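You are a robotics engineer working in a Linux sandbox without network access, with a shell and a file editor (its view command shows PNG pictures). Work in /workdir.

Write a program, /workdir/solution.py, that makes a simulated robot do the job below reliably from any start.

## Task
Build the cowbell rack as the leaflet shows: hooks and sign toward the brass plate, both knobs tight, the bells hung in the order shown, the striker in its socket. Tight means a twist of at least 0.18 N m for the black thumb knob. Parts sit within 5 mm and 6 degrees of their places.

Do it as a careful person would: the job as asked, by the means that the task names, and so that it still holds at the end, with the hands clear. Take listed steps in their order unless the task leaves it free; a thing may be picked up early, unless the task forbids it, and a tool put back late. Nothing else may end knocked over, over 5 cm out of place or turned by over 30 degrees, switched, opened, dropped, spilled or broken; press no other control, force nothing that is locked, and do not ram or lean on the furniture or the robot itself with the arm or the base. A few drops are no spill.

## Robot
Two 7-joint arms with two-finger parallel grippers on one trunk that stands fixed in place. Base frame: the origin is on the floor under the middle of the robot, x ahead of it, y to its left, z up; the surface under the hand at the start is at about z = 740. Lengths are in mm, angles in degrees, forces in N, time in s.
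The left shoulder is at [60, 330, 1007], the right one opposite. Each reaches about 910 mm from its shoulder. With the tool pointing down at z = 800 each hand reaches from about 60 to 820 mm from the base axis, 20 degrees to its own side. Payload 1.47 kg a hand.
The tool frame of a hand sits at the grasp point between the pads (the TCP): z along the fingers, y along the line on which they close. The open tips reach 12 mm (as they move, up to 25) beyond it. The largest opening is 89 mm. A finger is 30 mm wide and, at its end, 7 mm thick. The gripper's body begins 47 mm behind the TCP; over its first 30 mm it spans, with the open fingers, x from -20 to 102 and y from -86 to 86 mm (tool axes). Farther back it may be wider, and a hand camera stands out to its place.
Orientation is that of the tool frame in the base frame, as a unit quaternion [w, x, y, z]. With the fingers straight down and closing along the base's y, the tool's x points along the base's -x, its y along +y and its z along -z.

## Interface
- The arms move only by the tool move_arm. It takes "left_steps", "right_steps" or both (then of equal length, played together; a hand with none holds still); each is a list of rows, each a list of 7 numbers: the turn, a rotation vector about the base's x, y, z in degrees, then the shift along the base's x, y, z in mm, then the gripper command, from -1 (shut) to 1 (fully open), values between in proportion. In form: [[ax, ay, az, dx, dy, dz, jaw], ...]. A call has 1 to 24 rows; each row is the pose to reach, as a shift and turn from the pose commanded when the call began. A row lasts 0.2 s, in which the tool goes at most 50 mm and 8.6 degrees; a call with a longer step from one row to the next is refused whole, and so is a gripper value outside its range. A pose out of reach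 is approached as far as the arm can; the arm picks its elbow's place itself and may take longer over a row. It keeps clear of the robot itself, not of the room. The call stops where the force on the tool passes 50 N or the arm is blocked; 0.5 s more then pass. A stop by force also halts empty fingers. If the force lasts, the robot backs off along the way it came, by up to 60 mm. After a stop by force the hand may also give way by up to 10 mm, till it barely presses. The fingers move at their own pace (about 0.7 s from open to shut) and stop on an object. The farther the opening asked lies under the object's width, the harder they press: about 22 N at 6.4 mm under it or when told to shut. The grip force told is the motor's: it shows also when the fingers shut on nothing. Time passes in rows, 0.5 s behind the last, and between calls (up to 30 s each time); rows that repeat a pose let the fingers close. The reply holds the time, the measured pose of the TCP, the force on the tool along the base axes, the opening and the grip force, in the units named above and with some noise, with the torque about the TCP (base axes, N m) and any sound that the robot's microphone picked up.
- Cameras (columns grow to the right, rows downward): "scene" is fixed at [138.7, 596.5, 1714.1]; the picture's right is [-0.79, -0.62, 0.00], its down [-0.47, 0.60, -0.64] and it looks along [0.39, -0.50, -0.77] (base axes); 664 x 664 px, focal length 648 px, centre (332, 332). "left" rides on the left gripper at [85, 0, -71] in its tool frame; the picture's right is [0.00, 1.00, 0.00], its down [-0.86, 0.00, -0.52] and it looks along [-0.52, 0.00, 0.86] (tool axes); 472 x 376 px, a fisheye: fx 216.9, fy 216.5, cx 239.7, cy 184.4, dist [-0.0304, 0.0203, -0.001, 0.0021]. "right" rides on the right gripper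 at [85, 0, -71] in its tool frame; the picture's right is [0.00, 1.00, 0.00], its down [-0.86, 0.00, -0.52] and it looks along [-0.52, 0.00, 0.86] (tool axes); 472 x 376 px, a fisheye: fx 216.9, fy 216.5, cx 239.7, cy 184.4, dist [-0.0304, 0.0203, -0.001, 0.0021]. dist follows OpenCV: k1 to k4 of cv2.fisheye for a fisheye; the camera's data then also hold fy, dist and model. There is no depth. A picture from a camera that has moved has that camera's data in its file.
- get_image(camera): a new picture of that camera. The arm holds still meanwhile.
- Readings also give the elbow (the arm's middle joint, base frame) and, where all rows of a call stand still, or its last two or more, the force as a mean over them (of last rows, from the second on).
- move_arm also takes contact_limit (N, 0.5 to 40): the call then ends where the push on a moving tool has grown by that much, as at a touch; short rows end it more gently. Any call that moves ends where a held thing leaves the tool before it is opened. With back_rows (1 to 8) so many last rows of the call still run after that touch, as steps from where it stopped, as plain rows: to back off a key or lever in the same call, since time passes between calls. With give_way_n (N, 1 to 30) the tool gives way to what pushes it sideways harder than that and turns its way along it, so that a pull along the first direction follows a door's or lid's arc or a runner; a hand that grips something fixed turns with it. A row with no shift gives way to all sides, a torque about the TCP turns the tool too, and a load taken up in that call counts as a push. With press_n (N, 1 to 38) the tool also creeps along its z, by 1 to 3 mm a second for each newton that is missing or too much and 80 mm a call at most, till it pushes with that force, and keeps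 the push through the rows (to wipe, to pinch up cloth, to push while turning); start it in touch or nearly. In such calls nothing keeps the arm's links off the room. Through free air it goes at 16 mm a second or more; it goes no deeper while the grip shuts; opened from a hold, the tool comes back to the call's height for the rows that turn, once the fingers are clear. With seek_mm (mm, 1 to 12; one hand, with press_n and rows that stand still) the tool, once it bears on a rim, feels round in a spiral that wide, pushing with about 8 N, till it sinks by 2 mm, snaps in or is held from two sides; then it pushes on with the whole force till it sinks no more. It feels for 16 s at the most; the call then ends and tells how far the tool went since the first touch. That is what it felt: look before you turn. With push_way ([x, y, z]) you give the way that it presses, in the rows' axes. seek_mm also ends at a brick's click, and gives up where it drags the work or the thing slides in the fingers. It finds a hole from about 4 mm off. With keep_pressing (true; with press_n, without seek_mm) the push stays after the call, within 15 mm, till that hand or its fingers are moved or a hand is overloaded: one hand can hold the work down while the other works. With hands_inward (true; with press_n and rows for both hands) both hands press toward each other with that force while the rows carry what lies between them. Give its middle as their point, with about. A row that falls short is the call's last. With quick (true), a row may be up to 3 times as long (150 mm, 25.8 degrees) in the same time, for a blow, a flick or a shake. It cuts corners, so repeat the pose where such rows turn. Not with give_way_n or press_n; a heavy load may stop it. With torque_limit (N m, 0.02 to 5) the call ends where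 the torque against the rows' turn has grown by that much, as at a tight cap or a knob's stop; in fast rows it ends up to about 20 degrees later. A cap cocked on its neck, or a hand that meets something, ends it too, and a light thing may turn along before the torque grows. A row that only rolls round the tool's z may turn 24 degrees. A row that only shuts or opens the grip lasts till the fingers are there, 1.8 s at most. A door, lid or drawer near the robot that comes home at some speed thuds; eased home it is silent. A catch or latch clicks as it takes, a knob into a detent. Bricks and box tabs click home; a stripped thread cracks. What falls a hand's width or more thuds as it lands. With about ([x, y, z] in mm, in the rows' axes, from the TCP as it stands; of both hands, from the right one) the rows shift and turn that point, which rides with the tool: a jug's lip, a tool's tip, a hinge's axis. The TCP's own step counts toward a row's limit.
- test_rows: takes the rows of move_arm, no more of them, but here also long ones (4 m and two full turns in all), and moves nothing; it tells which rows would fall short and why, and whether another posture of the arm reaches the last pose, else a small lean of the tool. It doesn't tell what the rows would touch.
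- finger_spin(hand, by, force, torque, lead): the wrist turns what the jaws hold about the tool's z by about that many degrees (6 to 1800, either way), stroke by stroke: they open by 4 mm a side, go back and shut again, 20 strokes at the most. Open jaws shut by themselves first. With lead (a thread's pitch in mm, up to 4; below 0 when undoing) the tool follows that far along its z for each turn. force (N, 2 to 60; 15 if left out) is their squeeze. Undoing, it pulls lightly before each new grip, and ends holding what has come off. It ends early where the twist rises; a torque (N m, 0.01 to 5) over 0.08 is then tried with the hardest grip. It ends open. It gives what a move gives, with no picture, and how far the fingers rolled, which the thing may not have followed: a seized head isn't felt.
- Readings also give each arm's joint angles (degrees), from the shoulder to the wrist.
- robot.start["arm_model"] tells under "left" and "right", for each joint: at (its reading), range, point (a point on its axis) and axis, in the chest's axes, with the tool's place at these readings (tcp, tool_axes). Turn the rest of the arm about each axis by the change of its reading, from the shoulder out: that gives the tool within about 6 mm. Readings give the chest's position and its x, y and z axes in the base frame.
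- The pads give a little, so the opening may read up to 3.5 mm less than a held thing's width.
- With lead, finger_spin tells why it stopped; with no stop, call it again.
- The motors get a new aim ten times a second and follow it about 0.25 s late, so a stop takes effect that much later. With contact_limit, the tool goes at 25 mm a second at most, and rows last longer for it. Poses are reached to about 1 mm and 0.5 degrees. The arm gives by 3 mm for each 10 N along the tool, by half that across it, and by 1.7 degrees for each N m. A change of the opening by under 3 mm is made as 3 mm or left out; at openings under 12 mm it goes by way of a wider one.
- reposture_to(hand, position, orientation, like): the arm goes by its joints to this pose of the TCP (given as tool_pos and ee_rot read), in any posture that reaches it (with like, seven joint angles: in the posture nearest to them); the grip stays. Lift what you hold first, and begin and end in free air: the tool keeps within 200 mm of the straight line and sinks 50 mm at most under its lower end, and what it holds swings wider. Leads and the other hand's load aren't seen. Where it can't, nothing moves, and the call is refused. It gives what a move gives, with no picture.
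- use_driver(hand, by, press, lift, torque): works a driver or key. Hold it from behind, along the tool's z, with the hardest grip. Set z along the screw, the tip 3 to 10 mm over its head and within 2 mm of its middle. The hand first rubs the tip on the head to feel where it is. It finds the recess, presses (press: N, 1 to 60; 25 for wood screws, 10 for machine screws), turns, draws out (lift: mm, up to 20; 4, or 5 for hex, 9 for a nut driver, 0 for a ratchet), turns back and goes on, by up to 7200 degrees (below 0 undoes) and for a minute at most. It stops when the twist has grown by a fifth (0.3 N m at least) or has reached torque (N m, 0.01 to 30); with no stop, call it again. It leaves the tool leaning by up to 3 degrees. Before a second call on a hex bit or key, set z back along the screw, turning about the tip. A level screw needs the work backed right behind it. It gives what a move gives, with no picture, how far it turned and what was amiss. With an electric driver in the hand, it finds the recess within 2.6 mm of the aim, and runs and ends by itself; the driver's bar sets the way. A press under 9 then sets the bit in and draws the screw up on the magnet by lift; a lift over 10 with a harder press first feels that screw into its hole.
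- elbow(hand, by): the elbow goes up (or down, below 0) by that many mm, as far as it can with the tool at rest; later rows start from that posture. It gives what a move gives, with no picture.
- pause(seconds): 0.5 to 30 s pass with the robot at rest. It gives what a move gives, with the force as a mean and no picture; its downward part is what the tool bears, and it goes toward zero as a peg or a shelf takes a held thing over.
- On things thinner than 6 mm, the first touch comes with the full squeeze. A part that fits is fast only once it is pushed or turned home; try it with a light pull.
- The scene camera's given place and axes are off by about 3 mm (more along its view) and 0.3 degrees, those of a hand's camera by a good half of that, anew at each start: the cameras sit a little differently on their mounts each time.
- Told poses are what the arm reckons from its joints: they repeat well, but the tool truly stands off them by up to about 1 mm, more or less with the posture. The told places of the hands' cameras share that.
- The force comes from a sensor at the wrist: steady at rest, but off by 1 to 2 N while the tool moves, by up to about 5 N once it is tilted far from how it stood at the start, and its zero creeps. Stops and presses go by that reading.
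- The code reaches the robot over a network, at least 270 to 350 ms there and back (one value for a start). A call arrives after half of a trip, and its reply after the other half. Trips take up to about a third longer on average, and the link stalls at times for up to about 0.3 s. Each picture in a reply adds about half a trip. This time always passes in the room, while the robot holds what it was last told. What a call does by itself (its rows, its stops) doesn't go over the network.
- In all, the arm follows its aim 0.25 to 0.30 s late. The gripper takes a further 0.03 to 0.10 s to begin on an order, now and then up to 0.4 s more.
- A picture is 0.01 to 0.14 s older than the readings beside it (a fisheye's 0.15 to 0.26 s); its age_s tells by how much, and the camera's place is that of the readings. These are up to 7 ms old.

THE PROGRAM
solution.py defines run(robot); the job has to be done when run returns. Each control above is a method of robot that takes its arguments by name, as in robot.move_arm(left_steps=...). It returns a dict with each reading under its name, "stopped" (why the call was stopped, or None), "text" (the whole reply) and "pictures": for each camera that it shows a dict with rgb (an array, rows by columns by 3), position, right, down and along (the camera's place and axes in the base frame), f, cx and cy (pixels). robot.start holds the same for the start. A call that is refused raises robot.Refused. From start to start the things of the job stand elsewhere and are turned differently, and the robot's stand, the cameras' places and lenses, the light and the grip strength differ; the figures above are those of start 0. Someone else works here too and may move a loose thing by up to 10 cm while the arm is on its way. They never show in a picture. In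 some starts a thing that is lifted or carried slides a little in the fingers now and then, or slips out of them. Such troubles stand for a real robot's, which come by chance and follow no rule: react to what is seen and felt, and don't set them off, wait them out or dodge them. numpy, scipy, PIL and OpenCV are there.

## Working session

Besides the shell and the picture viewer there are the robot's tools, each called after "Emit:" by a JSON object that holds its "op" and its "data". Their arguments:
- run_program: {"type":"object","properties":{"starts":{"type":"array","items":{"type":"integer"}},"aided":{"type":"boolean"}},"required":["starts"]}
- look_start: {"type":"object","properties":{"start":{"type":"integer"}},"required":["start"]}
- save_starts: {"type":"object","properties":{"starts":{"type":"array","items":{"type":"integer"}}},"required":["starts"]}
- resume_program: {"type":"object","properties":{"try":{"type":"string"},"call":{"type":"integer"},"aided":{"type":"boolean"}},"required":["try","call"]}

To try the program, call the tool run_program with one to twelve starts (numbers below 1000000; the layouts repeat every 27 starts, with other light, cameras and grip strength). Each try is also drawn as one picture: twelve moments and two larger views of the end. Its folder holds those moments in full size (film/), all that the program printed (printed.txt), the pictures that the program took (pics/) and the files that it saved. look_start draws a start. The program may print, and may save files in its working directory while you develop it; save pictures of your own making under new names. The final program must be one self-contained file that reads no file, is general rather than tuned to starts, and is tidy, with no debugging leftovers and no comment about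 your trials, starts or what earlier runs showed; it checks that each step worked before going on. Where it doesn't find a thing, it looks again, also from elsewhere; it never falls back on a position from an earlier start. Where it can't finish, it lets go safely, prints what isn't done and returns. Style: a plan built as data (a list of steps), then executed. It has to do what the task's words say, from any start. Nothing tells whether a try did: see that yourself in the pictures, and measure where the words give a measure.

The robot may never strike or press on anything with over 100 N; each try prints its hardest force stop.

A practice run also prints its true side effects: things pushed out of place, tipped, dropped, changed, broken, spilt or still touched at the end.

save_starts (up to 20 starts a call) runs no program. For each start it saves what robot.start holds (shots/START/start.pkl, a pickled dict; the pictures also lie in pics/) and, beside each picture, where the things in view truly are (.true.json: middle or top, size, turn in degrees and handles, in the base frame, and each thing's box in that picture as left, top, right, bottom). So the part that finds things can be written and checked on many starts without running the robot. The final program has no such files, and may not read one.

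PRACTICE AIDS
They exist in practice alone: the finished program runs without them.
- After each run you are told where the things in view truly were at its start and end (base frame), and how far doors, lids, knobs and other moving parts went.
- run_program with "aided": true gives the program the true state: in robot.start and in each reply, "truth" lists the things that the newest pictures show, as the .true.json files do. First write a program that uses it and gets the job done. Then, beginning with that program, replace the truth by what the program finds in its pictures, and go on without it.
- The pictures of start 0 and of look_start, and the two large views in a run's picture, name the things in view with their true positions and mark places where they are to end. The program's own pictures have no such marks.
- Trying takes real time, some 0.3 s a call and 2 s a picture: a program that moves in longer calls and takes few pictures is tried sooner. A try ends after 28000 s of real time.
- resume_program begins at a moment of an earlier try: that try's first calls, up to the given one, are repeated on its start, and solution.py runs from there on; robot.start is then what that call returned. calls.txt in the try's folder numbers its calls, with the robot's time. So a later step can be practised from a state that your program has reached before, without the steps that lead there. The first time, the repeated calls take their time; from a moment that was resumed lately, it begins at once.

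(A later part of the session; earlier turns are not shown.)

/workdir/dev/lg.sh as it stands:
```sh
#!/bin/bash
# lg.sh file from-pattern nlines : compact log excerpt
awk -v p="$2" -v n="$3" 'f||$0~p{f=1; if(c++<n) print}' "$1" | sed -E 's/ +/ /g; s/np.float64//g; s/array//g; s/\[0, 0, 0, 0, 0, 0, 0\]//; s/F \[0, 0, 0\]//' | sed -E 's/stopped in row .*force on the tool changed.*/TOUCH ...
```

Emit:
{"op": "run_program", "data": {"starts": [86,89,90,92,94,95,97,98,99,103,104,107], "aided": true}}

```text
start 86: the program ran to its end; ended at 1391 s after 441 calls; force stops 0; side effects: none; picture: runs/024_start86/film.png
truly, at the start (base frame, mm): slate rack base middle [684.0, -34.0, 765.0], turned -106.0 degrees; oak post middle [457.0, 329.0, 840.0], turned -77.0 degrees; oak post middle [574.0, 356.0, 840.0], turned -77.0 degrees; hook beam middle [508.0, 10.0, 753.0], turned -90.0 degrees; supper sign middle [703.0, 393.0, 765.0], turned -39.0 degrees; red cowbell middle [439.0, -271.0, 782.0], turned 167.0 degrees; yellow cowbell middle [708.0, -360.0, 778.0], turned 23.0 degrees; green cowbell middle [570.0, -316.0, 776.0], turned -42.0 degrees; white cowbell middle [508.0, -431.0, 773.0], turned 149.0 degrees; bell striker middle [515.0, 343.0, 805.0], turned -77.0 degrees; black thumb knob middle [423.0, 112.0, 751.0], turned -63.0 degrees; black thumb knob middle [567.0, 236.0, 751.0], turned -156.0 degrees; wooden parts holder middle [515.0, 343.0, 760.0], turned 13.0 degrees
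truly, at the end (base frame, mm): slate rack base middle [654.0, -25.0, 765.0], turned -96.0 degrees; oak post middle [657.0, -194.0, 849.0], turned -98.0 degrees; oak post middle [695.0, 140.0, 849.0], turned -98.0 degrees; hook beam middle [654.0, -24.0, 923.0], turned -97.0 degrees; supper sign middle [676.0, -25.0, 953.0], turned -96.0 degrees; red cowbell middle [653.0, 88.0, 884.0], turned -97.0 degrees; yellow cowbell middle [645.0, 14.0, 887.0], turned 83.0 degrees; green cowbell middle [637.0, -59.0, 890.0], turned -97.0 degrees; white cowbell middle [627.0, -133.0, 892.0], turned 83.0 degrees; bell striker middle [592.0, -192.0, 813.0], turned 99.0 degrees; black thumb knob middle [657.0, -194.0, 939.0], turned -121.0 degrees; black thumb knob middle [694.0, 140.0, 939.0], turned 178.0 degrees; wooden parts holder middle [515.0, 343.0, 760.0], turned 13.0 degrees

start 89: the program ran to its end; ended at 986 s after 310 calls; force stops 0; side effects: none; picture: runs/024_start89/film.png
truly, at the start (base frame, mm): slate rack base middle [707.0, -161.0, 765.0], turned -83.0 degrees; oak post middle [397.0, 192.0, 840.0], turned -58.0 degrees; oak post middle [499.0, 256.0, 840.0], turned -58.0 degrees; hook beam middle [432.0, -121.0, 753.0], turned -90.0 degrees; supper sign middle [614.0, 366.0, 765.0], turned -15.0 degrees; red cowbell middle [716.0, -477.0, 782.0], turned 113.0 degrees; yellow cowbell middle [538.0, -495.0, 778.0], turned -85.0 degrees; green cowbell middle [450.0, -407.0, 776.0], turned -97.0 degrees; white cowbell middle [359.0, -252.0, 773.0], turned -74.0 degrees; bell striker middle [448.0, 224.0, 805.0], turned -58.0 degrees; black thumb knob middle [361.0, -164.0, 751.0], turned 140.0 degrees; black thumb knob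 middle [509.0, -16.0, 751.0], turned 94.0 degrees; wooden parts holder middle [448.0, 224.0, 760.0], turned 32.0 degrees
truly, at the end (base frame, mm): slate rack base middle [653.0, -170.0, 765.0], turned -77.0 degrees; oak post middle [714.0, -327.0, 849.0], turned -77.0 degrees; oak post middle [636.0, -1.0, 848.0], turned -77.0 degrees; hook beam middle [654.0, -170.0, 924.0], turned -77.0 degrees; supper sign middle [614.0, 366.0, 765.0], turned -15.0 degrees; red cowbell middle [716.0, -477.0, 782.0], turned 113.0 degrees; yellow cowbell middle [538.0, -495.0, 778.0], turned -85.0 degrees; green cowbell middle [450.0, -407.0, 776.0], turned -97.0 degrees; white cowbell middle [359.0, -252.0, 773.0], turned -74.0 degrees; bell striker middle [448.0, 223.0, 805.0], turned -57.0 degrees; black thumb knob middle [720.0, -282.0, 771.0], turned -111.0 degrees; black thumb knob middle [636.0, -1.0, 939.0], turned 75.0 degrees; wooden parts holder middle [448.0, 223.0, 760.0], turned 33.0 degrees
Not done: second knob, sign, red bell, yellow bell, green bell, white bell, striker - no hand can bring the second knob to its place

start 90: the program ran to its end; ended at 1212 s after 371 calls; force stops 0; side effects: none; picture: runs/024_start90/film.png
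truly, at the start (base frame, mm): slate rack base middle [717.0, 77.0, 765.0], turned -70.0 degrees; oak post middle [509.0, 376.0, 840.0], turned -101.0 degrees; oak post middle [627.0, 354.0, 840.0], turned -101.0 degrees; hook beam middle [515.0, 57.0, 753.0], turned -93.0 degrees; supper sign middle [591.0, 521.0, 765.0], turned -41.0 degrees; red cowbell middle [575.0, -258.0, 782.0], turned 41.0 degrees; yellow cowbell middle [675.0, -350.0, 778.0], turned -8.0 degrees; green cowbell middle [785.0, -290.0, 776.0], turned -29.0 degrees; white cowbell middle [626.0, -188.0, 773.0], turned -176.0 degrees; bell striker middle [568.0, 365.0, 805.0], turned -101.0 degrees; black thumb knob middle [428.0, 157.0, 751.0], turned 123.0 degrees; black thumb knob middle [438.0, 324.0, 751.0], turned -39.0 degrees; wooden parts holder middle [568.0, 365.0, 760.0], turned -11.0 degrees
truly, at the end (base frame, mm): slate rack base middle [657.0, 56.0, 765.0], turned -91.0 degrees; oak post middle [677.0, -113.0, 849.0], turned 178.0 degrees; oak post middle [682.0, 223.0, 849.0], turned -92.0 degrees; hook beam middle [657.0, 55.0, 923.0], turned -91.0 degrees; supper sign middle [679.0, 54.0, 953.0], turned -91.0 degrees; red cowbell middle [645.0, 167.0, 884.0], turned 89.0 degrees; yellow cowbell middle [643.0, 93.0, 887.0], turned -91.0 degrees; green cowbell middle [643.0, 19.0, 890.0], turned -91.0 degrees; white cowbell middle [640.0, -55.0, 892.0], turned 89.0 degrees; bell striker middle [612.0, -117.0, 813.0], turned 90.0 degrees; black thumb knob middle [676.0, -113.0, 939.0], turned 78.0 degrees; black thumb knob middle [681.0, 223.0, 939.0], turned -53.0 degrees; wooden parts holder middle [567.0, 365.0, 760.0], turned -10.0 degrees

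start 92: the program ran to its end; ended at 1215 s after 395 calls; force stops 0; side effects: none; picture: runs/024_start92/film.png
truly, at the start (base frame, mm): slate rack base middle [678.0, -92.0, 765.0], turned 74.0 degrees; oak post middle [559.0, 180.0, 840.0], turned -82.0 degrees; oak post middle [678.0, 197.0, 840.0], turned -82.0 degrees; hook beam middle [486.0, -150.0, 753.0], turned -89.0 degrees; supper sign middle [536.0, 297.0, 765.0], turned 6.0 degrees; red cowbell middle [459.0, -470.0, 782.0], turned -159.0 degrees; yellow cowbell middle [589.0, -372.0, 778.0], turned 126.0 degrees; green cowbell middle [688.0, -358.0, 776.0], turned 109.0 degrees; white cowbell middle [680.0, -569.0, 773.0], turned -74.0 degrees; bell striker middle [618.0, 188.0, 805.0], turned -82.0 degrees; black thumb knob middle [445.0, 121.0, 751.0], turned 5.0 degrees; black thumb knob middle [400.0, -41.0, 751.0], turned 38.0 degrees; wooden parts holder middle [618.0, 188.0, 760.0], turned 8.0 degrees
truly, at the end (base frame, mm): slate rack base middle [639.0, -80.0, 765.0], turned 87.0 degrees; oak post middle [624.0, 89.0, 849.0], turned -94.0 degrees; oak post middle [608.0, -246.0, 849.0], turned -4.0 degrees; hook beam middle [638.0, -80.0, 923.0], turned 88.0 degrees; supper sign middle [617.0, -80.0, 953.0], turned 88.0 degrees; red cowbell middle [650.0, -192.0, 884.0], turned -92.0 degrees; yellow cowbell middle [654.0, -118.0, 887.0], turned 88.0 degrees; green cowbell middle [656.0, -44.0, 890.0], turned 88.0 degrees; white cowbell middle [658.0, 30.0, 892.0], turned -92.0 degrees; bell striker middle [690.0, 91.0, 813.0], turned -31.0 degrees; black thumb knob middle [609.0, -246.0, 939.0], turned -40.0 degrees; black thumb knob middle [625.0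, 89.0, 939.0], turned 62.0 degrees

start 94: the program ran to its end; ended at 1149 s after 370 calls; force stops 0; side effects: none; picture: runs/024_start94/film.png
truly, at the start (base frame, mm): slate rack base middle [643.0, 54.0, 765.0], turned -93.0 degrees; oak post middle [540.0, 409.0, 840.0], turned -111.0 degrees; oak post middle [652.0, 366.0, 840.0], turned -111.0 degrees; hook beam middle [434.0, 99.0, 753.0], turned -90.0 degrees; supper sign middle [551.0, 481.0, 765.0], turned 6.0 degrees; red cowbell middle [607.0, -203.0, 782.0], turned 151.0 degrees; yellow cowbell middle [490.0, -154.0, 778.0], turned 163.0 degrees; green cowbell middle [623.0, -293.0, 776.0], turned 77.0 degrees; white cowbell middle [484.0, -372.0, 773.0], turned -27.0 degrees; bell striker middle [596.0, 388.0, 805.0], turned -111.0 degrees; black thumb knob middle [433.0, 387.0, 751.0], turned -148.0 degrees; black thumb knob middle [571.0, 551.0, 751.0], turned 123.0 degrees; wooden parts holder middle [596.0, 388.0, 760.0], turned -21.0 degrees
truly, at the end (base frame, mm): slate rack base middle [643.0, 54.0, 765.0], turned -93.0 degrees; oak post middle [657.0, -115.0, 849.0], turned 176.0 degrees; oak post middle [672.0, 220.0, 849.0], turned -94.0 degrees; hook beam middle [643.0, 53.0, 923.0], turned -93.0 degrees; supper sign middle [665.0, 52.0, 953.0], turned -93.0 degrees; red cowbell middle [634.0, 164.0, 884.0], turned -93.0 degrees; yellow cowbell middle [632.0, 91.0, 887.0], turned -93.0 degrees; green cowbell middle [627.0, 17.0, 890.0], turned 87.0 degrees; white cowbell middle [622.0, -57.0, 892.0], turned -93.0 degrees; bell striker middle [592.0, -118.0, 813.0], turned 58.0 degrees; black thumb knob middle [656.0, -115.0, 939.0], turned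 136.0 degrees; black thumb knob middle [672.0, 220.0, 939.0], turned 91.0 degrees; wooden parts holder middle [596.0, 388.0, 760.0], turned -21.0 degrees

start 95: the program ran to its end; ended at 1406 s after 454 calls; force stops 0; side effects: none; picture: runs/024_start95/film.png
truly, at the start (base frame, mm): slate rack base middle [602.0, 8.0, 765.0], turned -92.0 degrees; oak post middle [609.0, 292.0, 840.0], turned -87.0 degrees; oak post middle [729.0, 299.0, 840.0], turned -87.0 degrees; hook beam middle [461.0, -58.0, 753.0], turned -86.0 degrees; supper sign middle [594.0, 421.0, 765.0], turned 17.0 degrees; red cowbell middle [588.0, -312.0, 782.0], turned -38.0 degrees; yellow cowbell middle [438.0, -372.0, 778.0], turned -160.0 degrees; green cowbell middle [366.0, -186.0, 776.0], turned -123.0 degrees; white cowbell middle [729.0, -120.0, 773.0], turned 25.0 degrees; bell striker middle [669.0, 295.0, 805.0], turned -87.0 degrees; black thumb knob middle [730.0, 24.0, 751.0], turned -5.0 degrees; black thumb knob middle [378.0, 29.0, 751.0], turned -117.0 degrees; wooden parts holder middle [669.0, 295.0, 760.0], turned 3.0 degrees
truly, at the end (base frame, mm): slate rack base middle [602.0, 8.0, 765.0], turned -92.0 degrees; oak post middle [609.0, 292.0, 840.0], turned -87.0 degrees; oak post middle [729.0, 299.0, 840.0], turned -87.0 degrees; hook beam middle [461.0, -58.0, 753.0], turned -86.0 degrees; supper sign middle [594.0, 421.0, 765.0], turned 17.0 degrees; red cowbell middle [588.0, -312.0, 782.0], turned -38.0 degrees; yellow cowbell middle [438.0, -372.0, 778.0], turned -160.0 degrees; green cowbell middle [366.0, -186.0, 776.0], turned -123.0 degrees; white cowbell middle [729.0, -120.0, 773.0], turned 25.0 degrees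; bell striker middle [669.0, 295.0, 805.0], turned -87.0 degrees; black thumb knob middle [378.0, 29.0, 751.0], turned -117.0 degrees
Not done: first post, second post, beam, first knob, second knob, sign, red bell, yellow bell, green bell, white bell, striker - the holder is not to be found

start 97: the program ran to its end; ended at 1217 s after 409 calls; force stops 0; side effects: none; picture: runs/024_start97/film.png
truly, at the start (base frame, mm): slate rack base middle [617.0, 76.0, 765.0], turned -91.0 degrees; oak post middle [543.0, 384.0, 840.0], turned -115.0 degrees; oak post middle [651.0, 333.0, 840.0], turned -115.0 degrees; hook beam middle [492.0, 61.0, 753.0], turned -89.0 degrees; supper sign middle [635.0, 528.0, 765.0], turned -8.0 degrees; red cowbell middle [742.0, 139.0, 782.0], turned 14.0 degrees; yellow cowbell middle [628.0, -248.0, 778.0], turned 100.0 degrees; green cowbell middle [433.0, -321.0, 776.0], turned -112.0 degrees; white cowbell middle [533.0, -327.0, 773.0], turned -169.0 degrees; bell striker middle [597.0, 358.0, 805.0], turned -115.0 degrees; black thumb knob middle [785.0, 257.0, 751.0], turned 110.0 degrees; black thumb knob middle [645.0, 468.0, 751.0], turned -114.0 degrees; wooden parts holder middle [597.0, 358.0, 760.0], turned -25.0 degrees
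truly, at the end (base frame, mm): slate rack base middle [617.0, 76.0, 765.0], turned -91.0 degrees; oak post middle [635.0, -92.0, 849.0], turned -93.0 degrees; oak post middle [643.0, 243.0, 849.0], turned -92.0 degrees; hook beam middle [618.0, 76.0, 923.0], turned -91.0 degrees; supper sign middle [640.0, 76.0, 953.0], turned -91.0 degrees; red cowbell middle [606.0, 187.0, 884.0], turned 89.0 degrees; yellow cowbell middle [604.0, 113.0, 887.0], turned 89.0 degrees; green cowbell middle [603.0, 39.0, 890.0], turned 89.0 degrees; white cowbell middle [599.0, -35.0, 892.0], turned -91.0 degrees; bell striker middle [570.0, -96.0, 813.0], turned 90.0 degrees; black thumb knob middle [635.0, -92.0, 939.0], turned -64.0 degrees; black thumb knob middle [642.0, 243.0, 939.0], turned -176.0 degrees; wooden parts holder middle [596.0, 359.0, 760.0], turned -25.0 degrees

start 98: the program ran to its end; ended at 1564 s after 495 calls; force stops 0; side effects: none; picture: runs/024_start98/film.png
truly, at the start (base frame, mm): slate rack base middle [707.0, -245.0, 765.0], turned -100.0 degrees; oak post middle [547.0, 36.0, 840.0], turned -91.0 degrees; oak post middle [667.0, 33.0, 840.0], turned -91.0 degrees; hook beam middle [443.0, -122.0, 753.0], turned -95.0 degrees; supper sign middle [526.0, 250.0, 765.0], turned 18.0 degrees; red cowbell middle [607.0, -599.0, 782.0], turned -12.0 degrees; yellow cowbell middle [550.0, -401.0, 778.0], turned -96.0 degrees; green cowbell middle [448.0, -543.0, 776.0], turned -124.0 degrees; white cowbell middle [559.0, -200.0, 773.0], turned 83.0 degrees; bell striker middle [607.0, 35.0, 805.0], turned -91.0 degrees; black thumb knob middle [679.0, 115.0, 751.0], turned 138.0 degrees; black thumb knob middle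 [786.0, 110.0, 751.0], turned 155.0 degrees; wooden parts holder middle [607.0, 35.0, 760.0], turned -1.0 degrees
truly, at the end (base frame, mm): slate rack base middle [663.0, -240.0, 765.0], turned -85.0 degrees; oak post middle [698.0, -405.0, 849.0], turned -87.0 degrees; oak post middle [672.0, -71.0, 849.0], turned -86.0 degrees; hook beam middle [664.0, -240.0, 923.0], turned -86.0 degrees; supper sign middle [686.0, -240.0, 953.0], turned -86.0 degrees; red cowbell middle [640.0, -131.0, 884.0], turned 94.0 degrees; yellow cowbell middle [646.0, -205.0, 887.0], turned -86.0 degrees; green cowbell middle [652.0, -278.0, 890.0], turned -86.0 degrees; white cowbell middle [656.0, -352.0, 892.0], turned 94.0 degrees; bell striker middle [634.0, -415.0, 813.0], turned -71.0 degrees; black thumb knob middle [698.0, -405.0, 939.0], turned 67.0 degrees; black thumb knob middle [671.0, -71.0, 939.0], turned 73.0 degrees

start 99: the program ran to its end; ended at 1378 s after 467 calls; force stops 0; side effects: none; picture: runs/024_start99/film.png
truly, at the start (base frame, mm): slate rack base middle [653.0, 16.0, 765.0], turned 107.0 degrees; oak post middle [505.0, 303.0, 840.0], turned -89.0 degrees; oak post middle [625.0, 306.0, 840.0], turned -89.0 degrees; hook beam middle [397.0, 42.0, 753.0], turned -89.0 degrees; supper sign middle [552.0, 399.0, 765.0], turned -10.0 degrees; red cowbell middle [448.0, -430.0, 782.0], turned 95.0 degrees; yellow cowbell middle [420.0, -256.0, 778.0], turned 37.0 degrees; green cowbell middle [625.0, -278.0, 776.0], turned 160.0 degrees; white cowbell middle [673.0, -408.0, 773.0], turned 95.0 degrees; bell striker middle [565.0, 304.0, 805.0], turned -89.0 degrees; black thumb knob middle [384.0, 484.0, 751.0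], turned 83.0 degrees; black thumb knob middle [685.0, 401.0, 751.0], turned 62.0 degrees; wooden parts holder middle [565.0, 304.0, 760.0], turned 1.0 degrees
truly, at the end (base frame, mm): slate rack base middle [636.0, 10.0, 765.0], turned 101.0 degrees; oak post middle [648.0, -159.0, 849.0], turned -79.0 degrees; oak post middle [581.0, 170.0, 849.0], turned -79.0 degrees; hook beam middle [637.0, 10.0, 923.0], turned 102.0 degrees; supper sign middle [616.0, 7.0, 953.0], turned 102.0 degrees; red cowbell middle [673.0, -95.0, 883.0], turned 102.0 degrees; yellow cowbell middle [660.0, -23.0, 886.0], turned 102.0 degrees; green cowbell middle [644.0, 50.0, 889.0], turned -78.0 degrees; white cowbell middle [634.0, 123.0, 892.0], turned 102.0 degrees; bell striker middle [644.0, 188.0, 813.0], turned -43.0 degrees; black thumb knob middle [650.0, -159.0, 939.0], turned 4.0 degrees; black thumb knob middle [583.0, 170.0, 939.0], turned 33.0 degrees; wooden parts holder middle [564.0, 304.0, 760.0], turned 1.0 degrees

start 103: the program ran to its end; ended at 1346 s after 446 calls; force stops 0; side effects: none; picture: runs/024_start103/film.png
truly, at the start (base frame, mm): slate rack base middle [684.0, 71.0, 765.0], turned -91.0 degrees; oak post middle [716.0, 349.0, 840.0], turned -99.0 degrees; oak post middle [835.0, 331.0, 840.0], turned -99.0 degrees; hook beam middle [527.0, -22.0, 753.0], turned -81.0 degrees; supper sign middle [635.0, 418.0, 765.0], turned 8.0 degrees; red cowbell middle [515.0, -304.0, 782.0], turned 30.0 degrees; yellow cowbell middle [641.0, -347.0, 778.0], turned -100.0 degrees; green cowbell middle [740.0, -268.0, 776.0], turned -100.0 degrees; white cowbell middle [656.0, -208.0, 773.0], turned 41.0 degrees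; bell striker middle [776.0, 340.0, 805.0], turned -99.0 degrees; black thumb knob middle [492.0, 475.0, 751.0], turned -116.0 degrees; black thumb knob middle [532.0, 258.0, 751.0], turned 177.0 degrees; wooden parts holder middle [776.0, 340.0, 760.0], turned -9.0 degrees
truly, at the end (base frame, mm): slate rack base middle [666.0, 70.0, 765.0], turned -97.0 degrees; hook beam middle [667.0, 69.0, 923.0], turned -97.0 degrees; supper sign middle [689.0, 68.0, 953.0], turned -97.0 degrees; red cowbell middle [666.0, 181.0, 884.0], turned 83.0 degrees; yellow cowbell middle [655.0, 108.0, 887.0], turned 83.0 degrees; green cowbell middle [648.0, 34.0, 890.0], turned -97.0 degrees; white cowbell middle [638.0, -39.0, 892.0], turned 83.0 degrees; bell striker middle [602.0, -97.0, 813.0], turned -39.0 degrees; black thumb knob middle [708.0, 234.0, 939.0], turned -147.0 degrees; black thumb knob middle [668.0, -100.0, 939.0], turned 98.0 degrees

start 104: the program ran to its end; ended at 1548 s after 399 calls; force stops 0; side effects: none; picture: runs/024_start104/film.png
truly, at the start (base frame, mm): slate rack base middle [625.0, 87.0, 765.0], turned -87.0 degrees; oak post middle [660.0, 399.0, 840.0], turned -113.0 degrees; oak post middle [770.0, 352.0, 840.0], turned -113.0 degrees; hook beam middle [498.0, 83.0, 753.0], turned -91.0 degrees; supper sign middle [608.0, 481.0, 765.0], turned 12.0 degrees; red cowbell middle [748.0, -39.0, 782.0], turned 101.0 degrees; yellow cowbell middle [662.0, -306.0, 778.0], turned -37.0 degrees; green cowbell middle [478.0, -283.0, 776.0], turned -155.0 degrees; white cowbell middle [401.0, 14.0, 773.0], turned -176.0 degrees; bell striker middle [715.0, 375.0, 805.0], turned -113.0 degrees; black thumb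 knob middle [417.0, 185.0, 751.0], turned 139.0 degrees; black thumb knob middle [623.0, 576.0, 751.0], turned -51.0 degrees
truly, at the end (base frame, mm): slate rack base middle [625.0, 87.0, 765.0], turned -87.0 degrees; oak post middle [654.0, -80.0, 849.0], turned -88.0 degrees; oak post middle [639.0, 255.0, 849.0], turned -88.0 degrees; hook beam middle [624.0, 87.0, 923.0], turned -87.0 degrees; supper sign middle [645.0, 87.0, 953.0], turned -87.0 degrees; red cowbell middle [597.0, 197.0, 883.0], turned 93.0 degrees; yellow cowbell middle [601.0, 123.0, 887.0], turned -87.0 degrees; green cowbell middle [604.0, 49.0, 889.0], turned -87.0 degrees; white cowbell middle [610.0, -25.0, 892.0], turned 93.0 degrees; bell striker middle [589.0, -88.0, 813.0], turned -177.0 degrees; black thumb knob middle [638.0, 255.0, 939.0], turned 110.0 degrees; black thumb knob middle [653.0, -80.0, 939.0], turned -141.0 degrees

start 107: the program ran to its end; ended at 1415 s after 481 calls; force stops 0; side effects: none; picture: runs/024_start107/film.png
truly, at the start (base frame, mm): slate rack base middle [681.0, 4.0, 765.0], turned 90.0 degrees; oak post middle [532.0, 289.0, 840.0], turned -70.0 degrees; oak post middle [645.0, 331.0, 840.0], turned -70.0 degrees; hook beam middle [541.0, 38.0, 753.0], turned -87.0 degrees; supper sign middle [679.0, 397.0, 765.0], turned -1.0 degrees; red cowbell middle [731.0, -282.0, 782.0], turned 100.0 degrees; yellow cowbell middle [599.0, -263.0, 778.0], turned -126.0 degrees; green cowbell middle [487.0, -351.0, 776.0], turned -11.0 degrees; white cowbell middle [484.0, -224.0, 773.0], turned -82.0 degrees; bell striker middle [588.0, 310.0, 805.0], turned -70.0 degrees; black thumb knob middle [719.0, 537.0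, 751.0], turned -172.0 degrees; black thumb knob middle [579.0, 494.0, 751.0], turned -121.0 degrees
truly, at the end (base frame, mm): slate rack base middle [640.0, 2.0, 765.0], turned 92.0 degrees; oak post middle [610.0, 169.0, 848.0], turned -89.0 degrees; oak post middle [625.0, -166.0, 848.0], turned -89.0 degrees; hook beam middle [639.0, 3.0, 923.0], turned 93.0 degrees; supper sign middle [617.0, 2.0, 953.0], turned 93.0 degrees; red cowbell middle [661.0, -107.0, 884.0], turned 93.0 degrees; yellow cowbell middle [657.0, -34.0, 887.0], turned 93.0 degrees; green cowbell middle [653.0, 41.0, 890.0], turned 93.0 degrees; white cowbell middle [650.0, 114.0, 892.0], turned -87.0 degrees; bell striker middle [676.0, 177.0, 813.0], turned -26.0 degrees; black thumb knob middle [625.0, -166.0, 939.0], turned 51.0 degrees; black thumb knob middle [610.0, 169.0, 939.0], turned -167.0 degrees; wooden parts holder middle [588.0, 309.0, 760.0], turned 21.0 degrees
```

```bash
cd /workdir; cat dev/lx.sh; cat dev/wrap.py; for s in 86 89 90 92 94 95 97 98 99 103 104 107; do echo "== $s"; grep -n -E "MAIN DONE|EXTRA|Not done|again|slip|Failed|left the" runs/024_start$s/log.txt | cut -c1-170 | head -14; done
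```

```text
#!/bin/bash
# lx.sh start from to [grep-pattern] [width]
dev/lg.sh runs/$1/log.txt "" 100000 300 | awk -F'[][]' -v a=$2 -v b=$3 '$2>=a && $2<=b' | grep -E "${4:-.}" | grep -vE "straighten|reposture" | sed -E 's/ mount \[.*//; s/\[\(\(.*//; s/pinch \(0, 0, ([0-9]+)[.0-9]*\)/p\1/; s/\.0\b//g; s/\. / /g; s/\.\]/]/g; s/\[ /[/g; s/-0\b /0 /g; s/truth //g' | cut -c1-${5:-170}
"""Development harness: logs what the program does to log.txt, and saves views."""
import sol,time,pickle,traceback,numpy as np,cv2,functools
from sol import *
from data import truth_of,draw
np.set_printoptions(suppress=True,precision=1,linewidth=200)
CAP=1000;LOG=None;T0=time.time();JOB=[None];N=[0,0];TRUTH={};REC=[]
def log(*a):
    global LOG
    if LOG is None: LOG=open('log.txt','w')
    print(f'[{N[0]} {time.time()-T0:.0f}s]',*a,file=LOG,flush=True)
def P(F): return f'{F[:3,3]} {turn_of(F)}'
class Spy:
    def __init__(s,r): s.r=r;s.start=r.start;s.Refused=r.Refused
    def __getattr__(s,k):
        def f(**a):
            if N[0]>CAP: raise RuntimeError('cap')
            out=getattr(s.r,k)(**a);N[0]+=1
            if k=='get_image': s.truth=out.get('truth');REC.append(dict(call=N[0],hand=a['camera'],pic=out['pictures'][a['camera']],truth=s.truth));return out
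            s.text=out.get('text')
            h=a.get('hand') or ('left' if 'left_steps' in a else 'right');o={k:v for k,v in a.items() if 'steps' not in k and k not in('hand','position','orientation','like')}
            if o or out['stopped'] or out.get('heard') or k!='move_arm':
                log('   ',k,h,o,np.array(out[h+'_tool_pos']),'F',out[h+'_wrist_force'],'T',out.get(h+'_torque'),'w',out[h+'_grip_width'],(out['stopped'] or '')[:150],out.get('heard') or '',{k:v for k,v in out.items() if not k.startswith(('left','right','chest')) and k not in('t','text','stopped','pictures','truth','heard')} or '')
            return out
        return f
def patch(obj,name,after=None,before=None):
    f=getattr(obj,name)
    @functools.wraps(f)
    def g(*a,**k):
        if before: before(*a,**k)
        r=f(*a,**k)
        if after: after(r,*a,**k)
        return r
    setattr(obj,name,g)
def tr(name,F):
    t=getattr(JOB[0].arms.robot,'truth',None)
    if not t: return ''
    key=name.split()[0] if 'bell' in name else name.split()[-1]
    c=[x for x in t if key in x['name'].split()]
    if not c: return ''
    m=carry(F,KINDS[name].shape.middle);x=min(c,key=lambda x:length(m-x['centre']))
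    return f"| truth d{np.array(x['centre'])-m} yaw {x['yaw']} tilt {x['tilt']}"
def looked(v,arms,hand):
    j=JOB[0];REC[-1].update(tool=arms.tool(hand),width=arms.width(hand),mount=v.mount.error.copy(),things=dict(j.things),hold=j.hold and (j.hold.name,j.hold.grasp.frame),table=j.scene.table)
    with open('rec.stream','ab') as f: pickle.dump(REC.pop(),f)
def tracked(r,views,guess,things,table):
    d=r[0]@inverse(guess.frame);log('  track',guess.name,len(views),f'{r[1]:.2f}',P(r[0]),'moved',carry(r[0],guess.shape.middle)-carry(guess.frame,guess.shape.middle),turn_of(d),tr(guess.name,r[0]))
    if N[0]>30: cv2.imwrite(f'o{N[0]:03d}_{guess.name.replace(" ","_")}.jpg',np.hstack([draw(v,{**things,guess.name:r[0]},1.5,only=[guess.name]) for v in views[-2:]])[...,::-1])
patch(sol.Arms,'look',looked);patch(sol,'track',tracked)
patch(sol,'search',lambda r,v,n,*a:log('  search',n,len(v),f'{r[1]:.2f}',P(r[0]),tr(n,r[0])))
patch(sol.Job,'__init__',lambda r,j,rb:JOB.__setitem__(0,j))
patch(sol.Scene,'carry_plan',lambda l,s,n,src,tg,hold=None,doubt=0:log(' plan',n,'held' if hold else '',l.hand,'pinch',l.grasp.pinch.centre,'from',stance_of(l.hand,l.start@l.grasp.frame),'to',stance_of(l.hand,l.end@l.grasp.frame),'' if l.target in tg else 'RELAY'))
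patch(sol,'stroke',lambda r,*a:log(' stroke',r[0],stance_of(r[0],r[1]),(r[2]-r[1])[:2,3]))
patch(sol,'slide_goal',lambda r,*a:log('slide',P(r[0]),'->',P(r[-1])))
patch(sol.Job,'build',before=lambda j,s:log('STEP',s.part));patch(sol.Job,'review',before=lambda j:log('STEP review'));patch(sol.Job,'move_aside',before=lambda j,n,k:log('ASIDE',n))
patch(sol.Job,'find',before=lambda j,n:log(' FIND',n))
patch(sol.Arms,'straighten',before=lambda a,h:log(' straighten',h,a.readings[h+'_joint angles']))
patch(sol.Job,'misfit',lambda r,j,s:log(' misfit',s.part,f'{r:.2f}',P(inverse(j.things[s.bearer])@j.things[s.part])))
def held(r,j,step=None):
    n=j.hold.name;log('  hold',n,tr(n,j.things[n]),*((step.bearer,tr(step.bearer,j.things[step.bearer])) if step else ()),'mount',j.arms.mounts[j.hold.hand].error*[1,1,1,10,10,10])
patch(sol.Job,'measure_hold',held)
VIEWS=[None]
patch(sol,'fit',before=lambda v,*a,**k:VIEWS.__setitem__(0,v))
def inspected(r,j,s,v):
    n=s.part;VIEWS[0]=v;log('  inspect',n,r,f'{agreement(VIEWS[0],n,j.things[n],j.things):.2f}',tr(n,j.things[n]))
    cv2.imwrite(f'i{N[0]:03d}_{n.replace(" ","_")}.jpg',np.hstack([draw(v,j.things,1.5,only=[n,s.bearer]) for v in VIEWS[0][-2:]])[...,::-1])
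patch(sol.Job,'bears_out',inspected)
patch(sol.Trouble,'__init__',lambda r,e,*a:log('TROUBLE',*a,[ (np.array(JOB[0].arms.readings[h+'_tool_pos']),JOB[0].arms.readings[h+'_joint angles'],JOB[0].arms.width(h)) for h in HANDS if not JOB[0].arms.parked(h)],(getattr(JOB[0].arms.robot,'text','') or '')[:300].replace('\n',' ') if 'short' in a[0] else ''))
_route=sol.Scene.route
def route(s,*a):
    try: return _route(s,*a)
    except Trouble:
        pickle.dump((dict(s.things),s.table,a),open(f'route{N[0]}.pkl','wb'));raise
sol.Scene.route=route
def run(robot,fn=None):
    try: (fn or sol.run)(Spy(robot))
    except Exception: log(traceback.format_exc());print('CRASH')
    log('END',JOB[0].built,'t',JOB[0].arms.readings['t'])
_cp=sol.Scene.carry_plan
def cp(s,*a):
    try: return _cp(s,*a)
    except Trouble:
        pickle.dump((dict(s.things),s.table,a[:3]),open(f'plan{N[0]}.pkl','wb'));raise
sol.Scene.carry_plan=cp
def run_extra(robot):
    """The job, then a forced second placing of one part (to practise the mending)."""
    def fn(spy):
        sol.run(spy);j=JOB[0];log('MAIN DONE',len(j.built),'t',j.arms.readings['t'])
        log('TRUTH',[(x['name'],x['centre'],x['yaw'],x['tilt']) for x in robot.get_image(camera='scene').get('truth') or []])
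        if len(j.built)==11 and N[0]<520:
            s=PLAN[[6,7,8,9,5,7,3,8][int(sum(robot.start['left_tool_pos'])*10)%8]];log('EXTRA',s.part);j.built.discard(s.part)
            j.persist(lambda:j.bring(s.part,[s.station(j.things)],s));j.build(s);j.withdraw()
    run(robot,fn)
== 86
117:[203 3222s]     move_arm left {'press_n': 10, 'seek_mm': 6, 'push_way': [0, 0, -1]} [676.1 -15.2 980.2] F [0.3, -0.4, 0.3] T [0.04, -0.07, 0.01] w 12.0 stopped in row
207:[342 4284s] MAIN DONE 11 t 1121.1
209:[342 4287s] EXTRA green bell
== 89
184:[309 3556s] MAIN DONE 4 t 985.3
== 90
213:[345 4474s] MAIN DONE 11 t 1154.2
215:[345 4476s] EXTRA sign
227:[361 4662s]     move_arm left {'press_n': 10, 'seek_mm': 6, 'push_way': [0, 0, -1]} [677.9  53.1 979.2] F [-0.4, 1.2, 0.2] T [-0.13, -0.03, 0.04] w 12.0 stopped in ro
== 92
221:[369 4715s] MAIN DONE 11 t 1159.5
223:[369 4718s] EXTRA sign
== 94
218:[343 4403s] MAIN DONE 11 t 1095.2
220:[343 4406s] EXTRA red bell
== 95
100:[453 4436s] MAIN DONE 0 t 1405.0
== 97
210:[342 4426s] MAIN DONE 11 t 1066.8
212:[342 4428s] EXTRA green bell
== 98
182:[326 4645s]     move_arm right {'press_n': 10, 'seek_mm': 6, 'push_way': [0, 0, -1]} [ 687.3 -236.2  978.6] F [-1.1, 0.1, 0.2] T [0.01, 0.03, 0.04] w 12.1 stopped in 
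277:[465 5813s] MAIN DONE 11 t 1494.7
279:[465 5815s] EXTRA red bell
== 99
244:[441 5003s] MAIN DONE 11 t 1328.1
246:[441 5005s] EXTRA yellow bell
== 103
252:[421 4893s] MAIN DONE 11 t 1289.2
254:[421 4895s] EXTRA green bell
== 104
225:[367 4459s] MAIN DONE 11 t 1142.8
227:[367 4461s] EXTRA first knob
== 107
77:[145 1717s]     move_arm right {} [ 698.9 -448.7  799. ] F [0.3, -0.1, -0.4] T [0.01, 0.03, 0.0] w 0.0 stopped in row 3 (right hand): the held thing left the tool; the
78:[145 1717s] TROUBLE a part slipped out of the right hand [(array([ 698.9, -448.7,  799. ]), [-24.9, 47.7, 20.6, 78.0, -18.0, 57.4, -0.3], 0.0)] 
261:[453 5382s] MAIN DONE 11 t 1360.0
263:[453 5384s] EXTRA white bell
```

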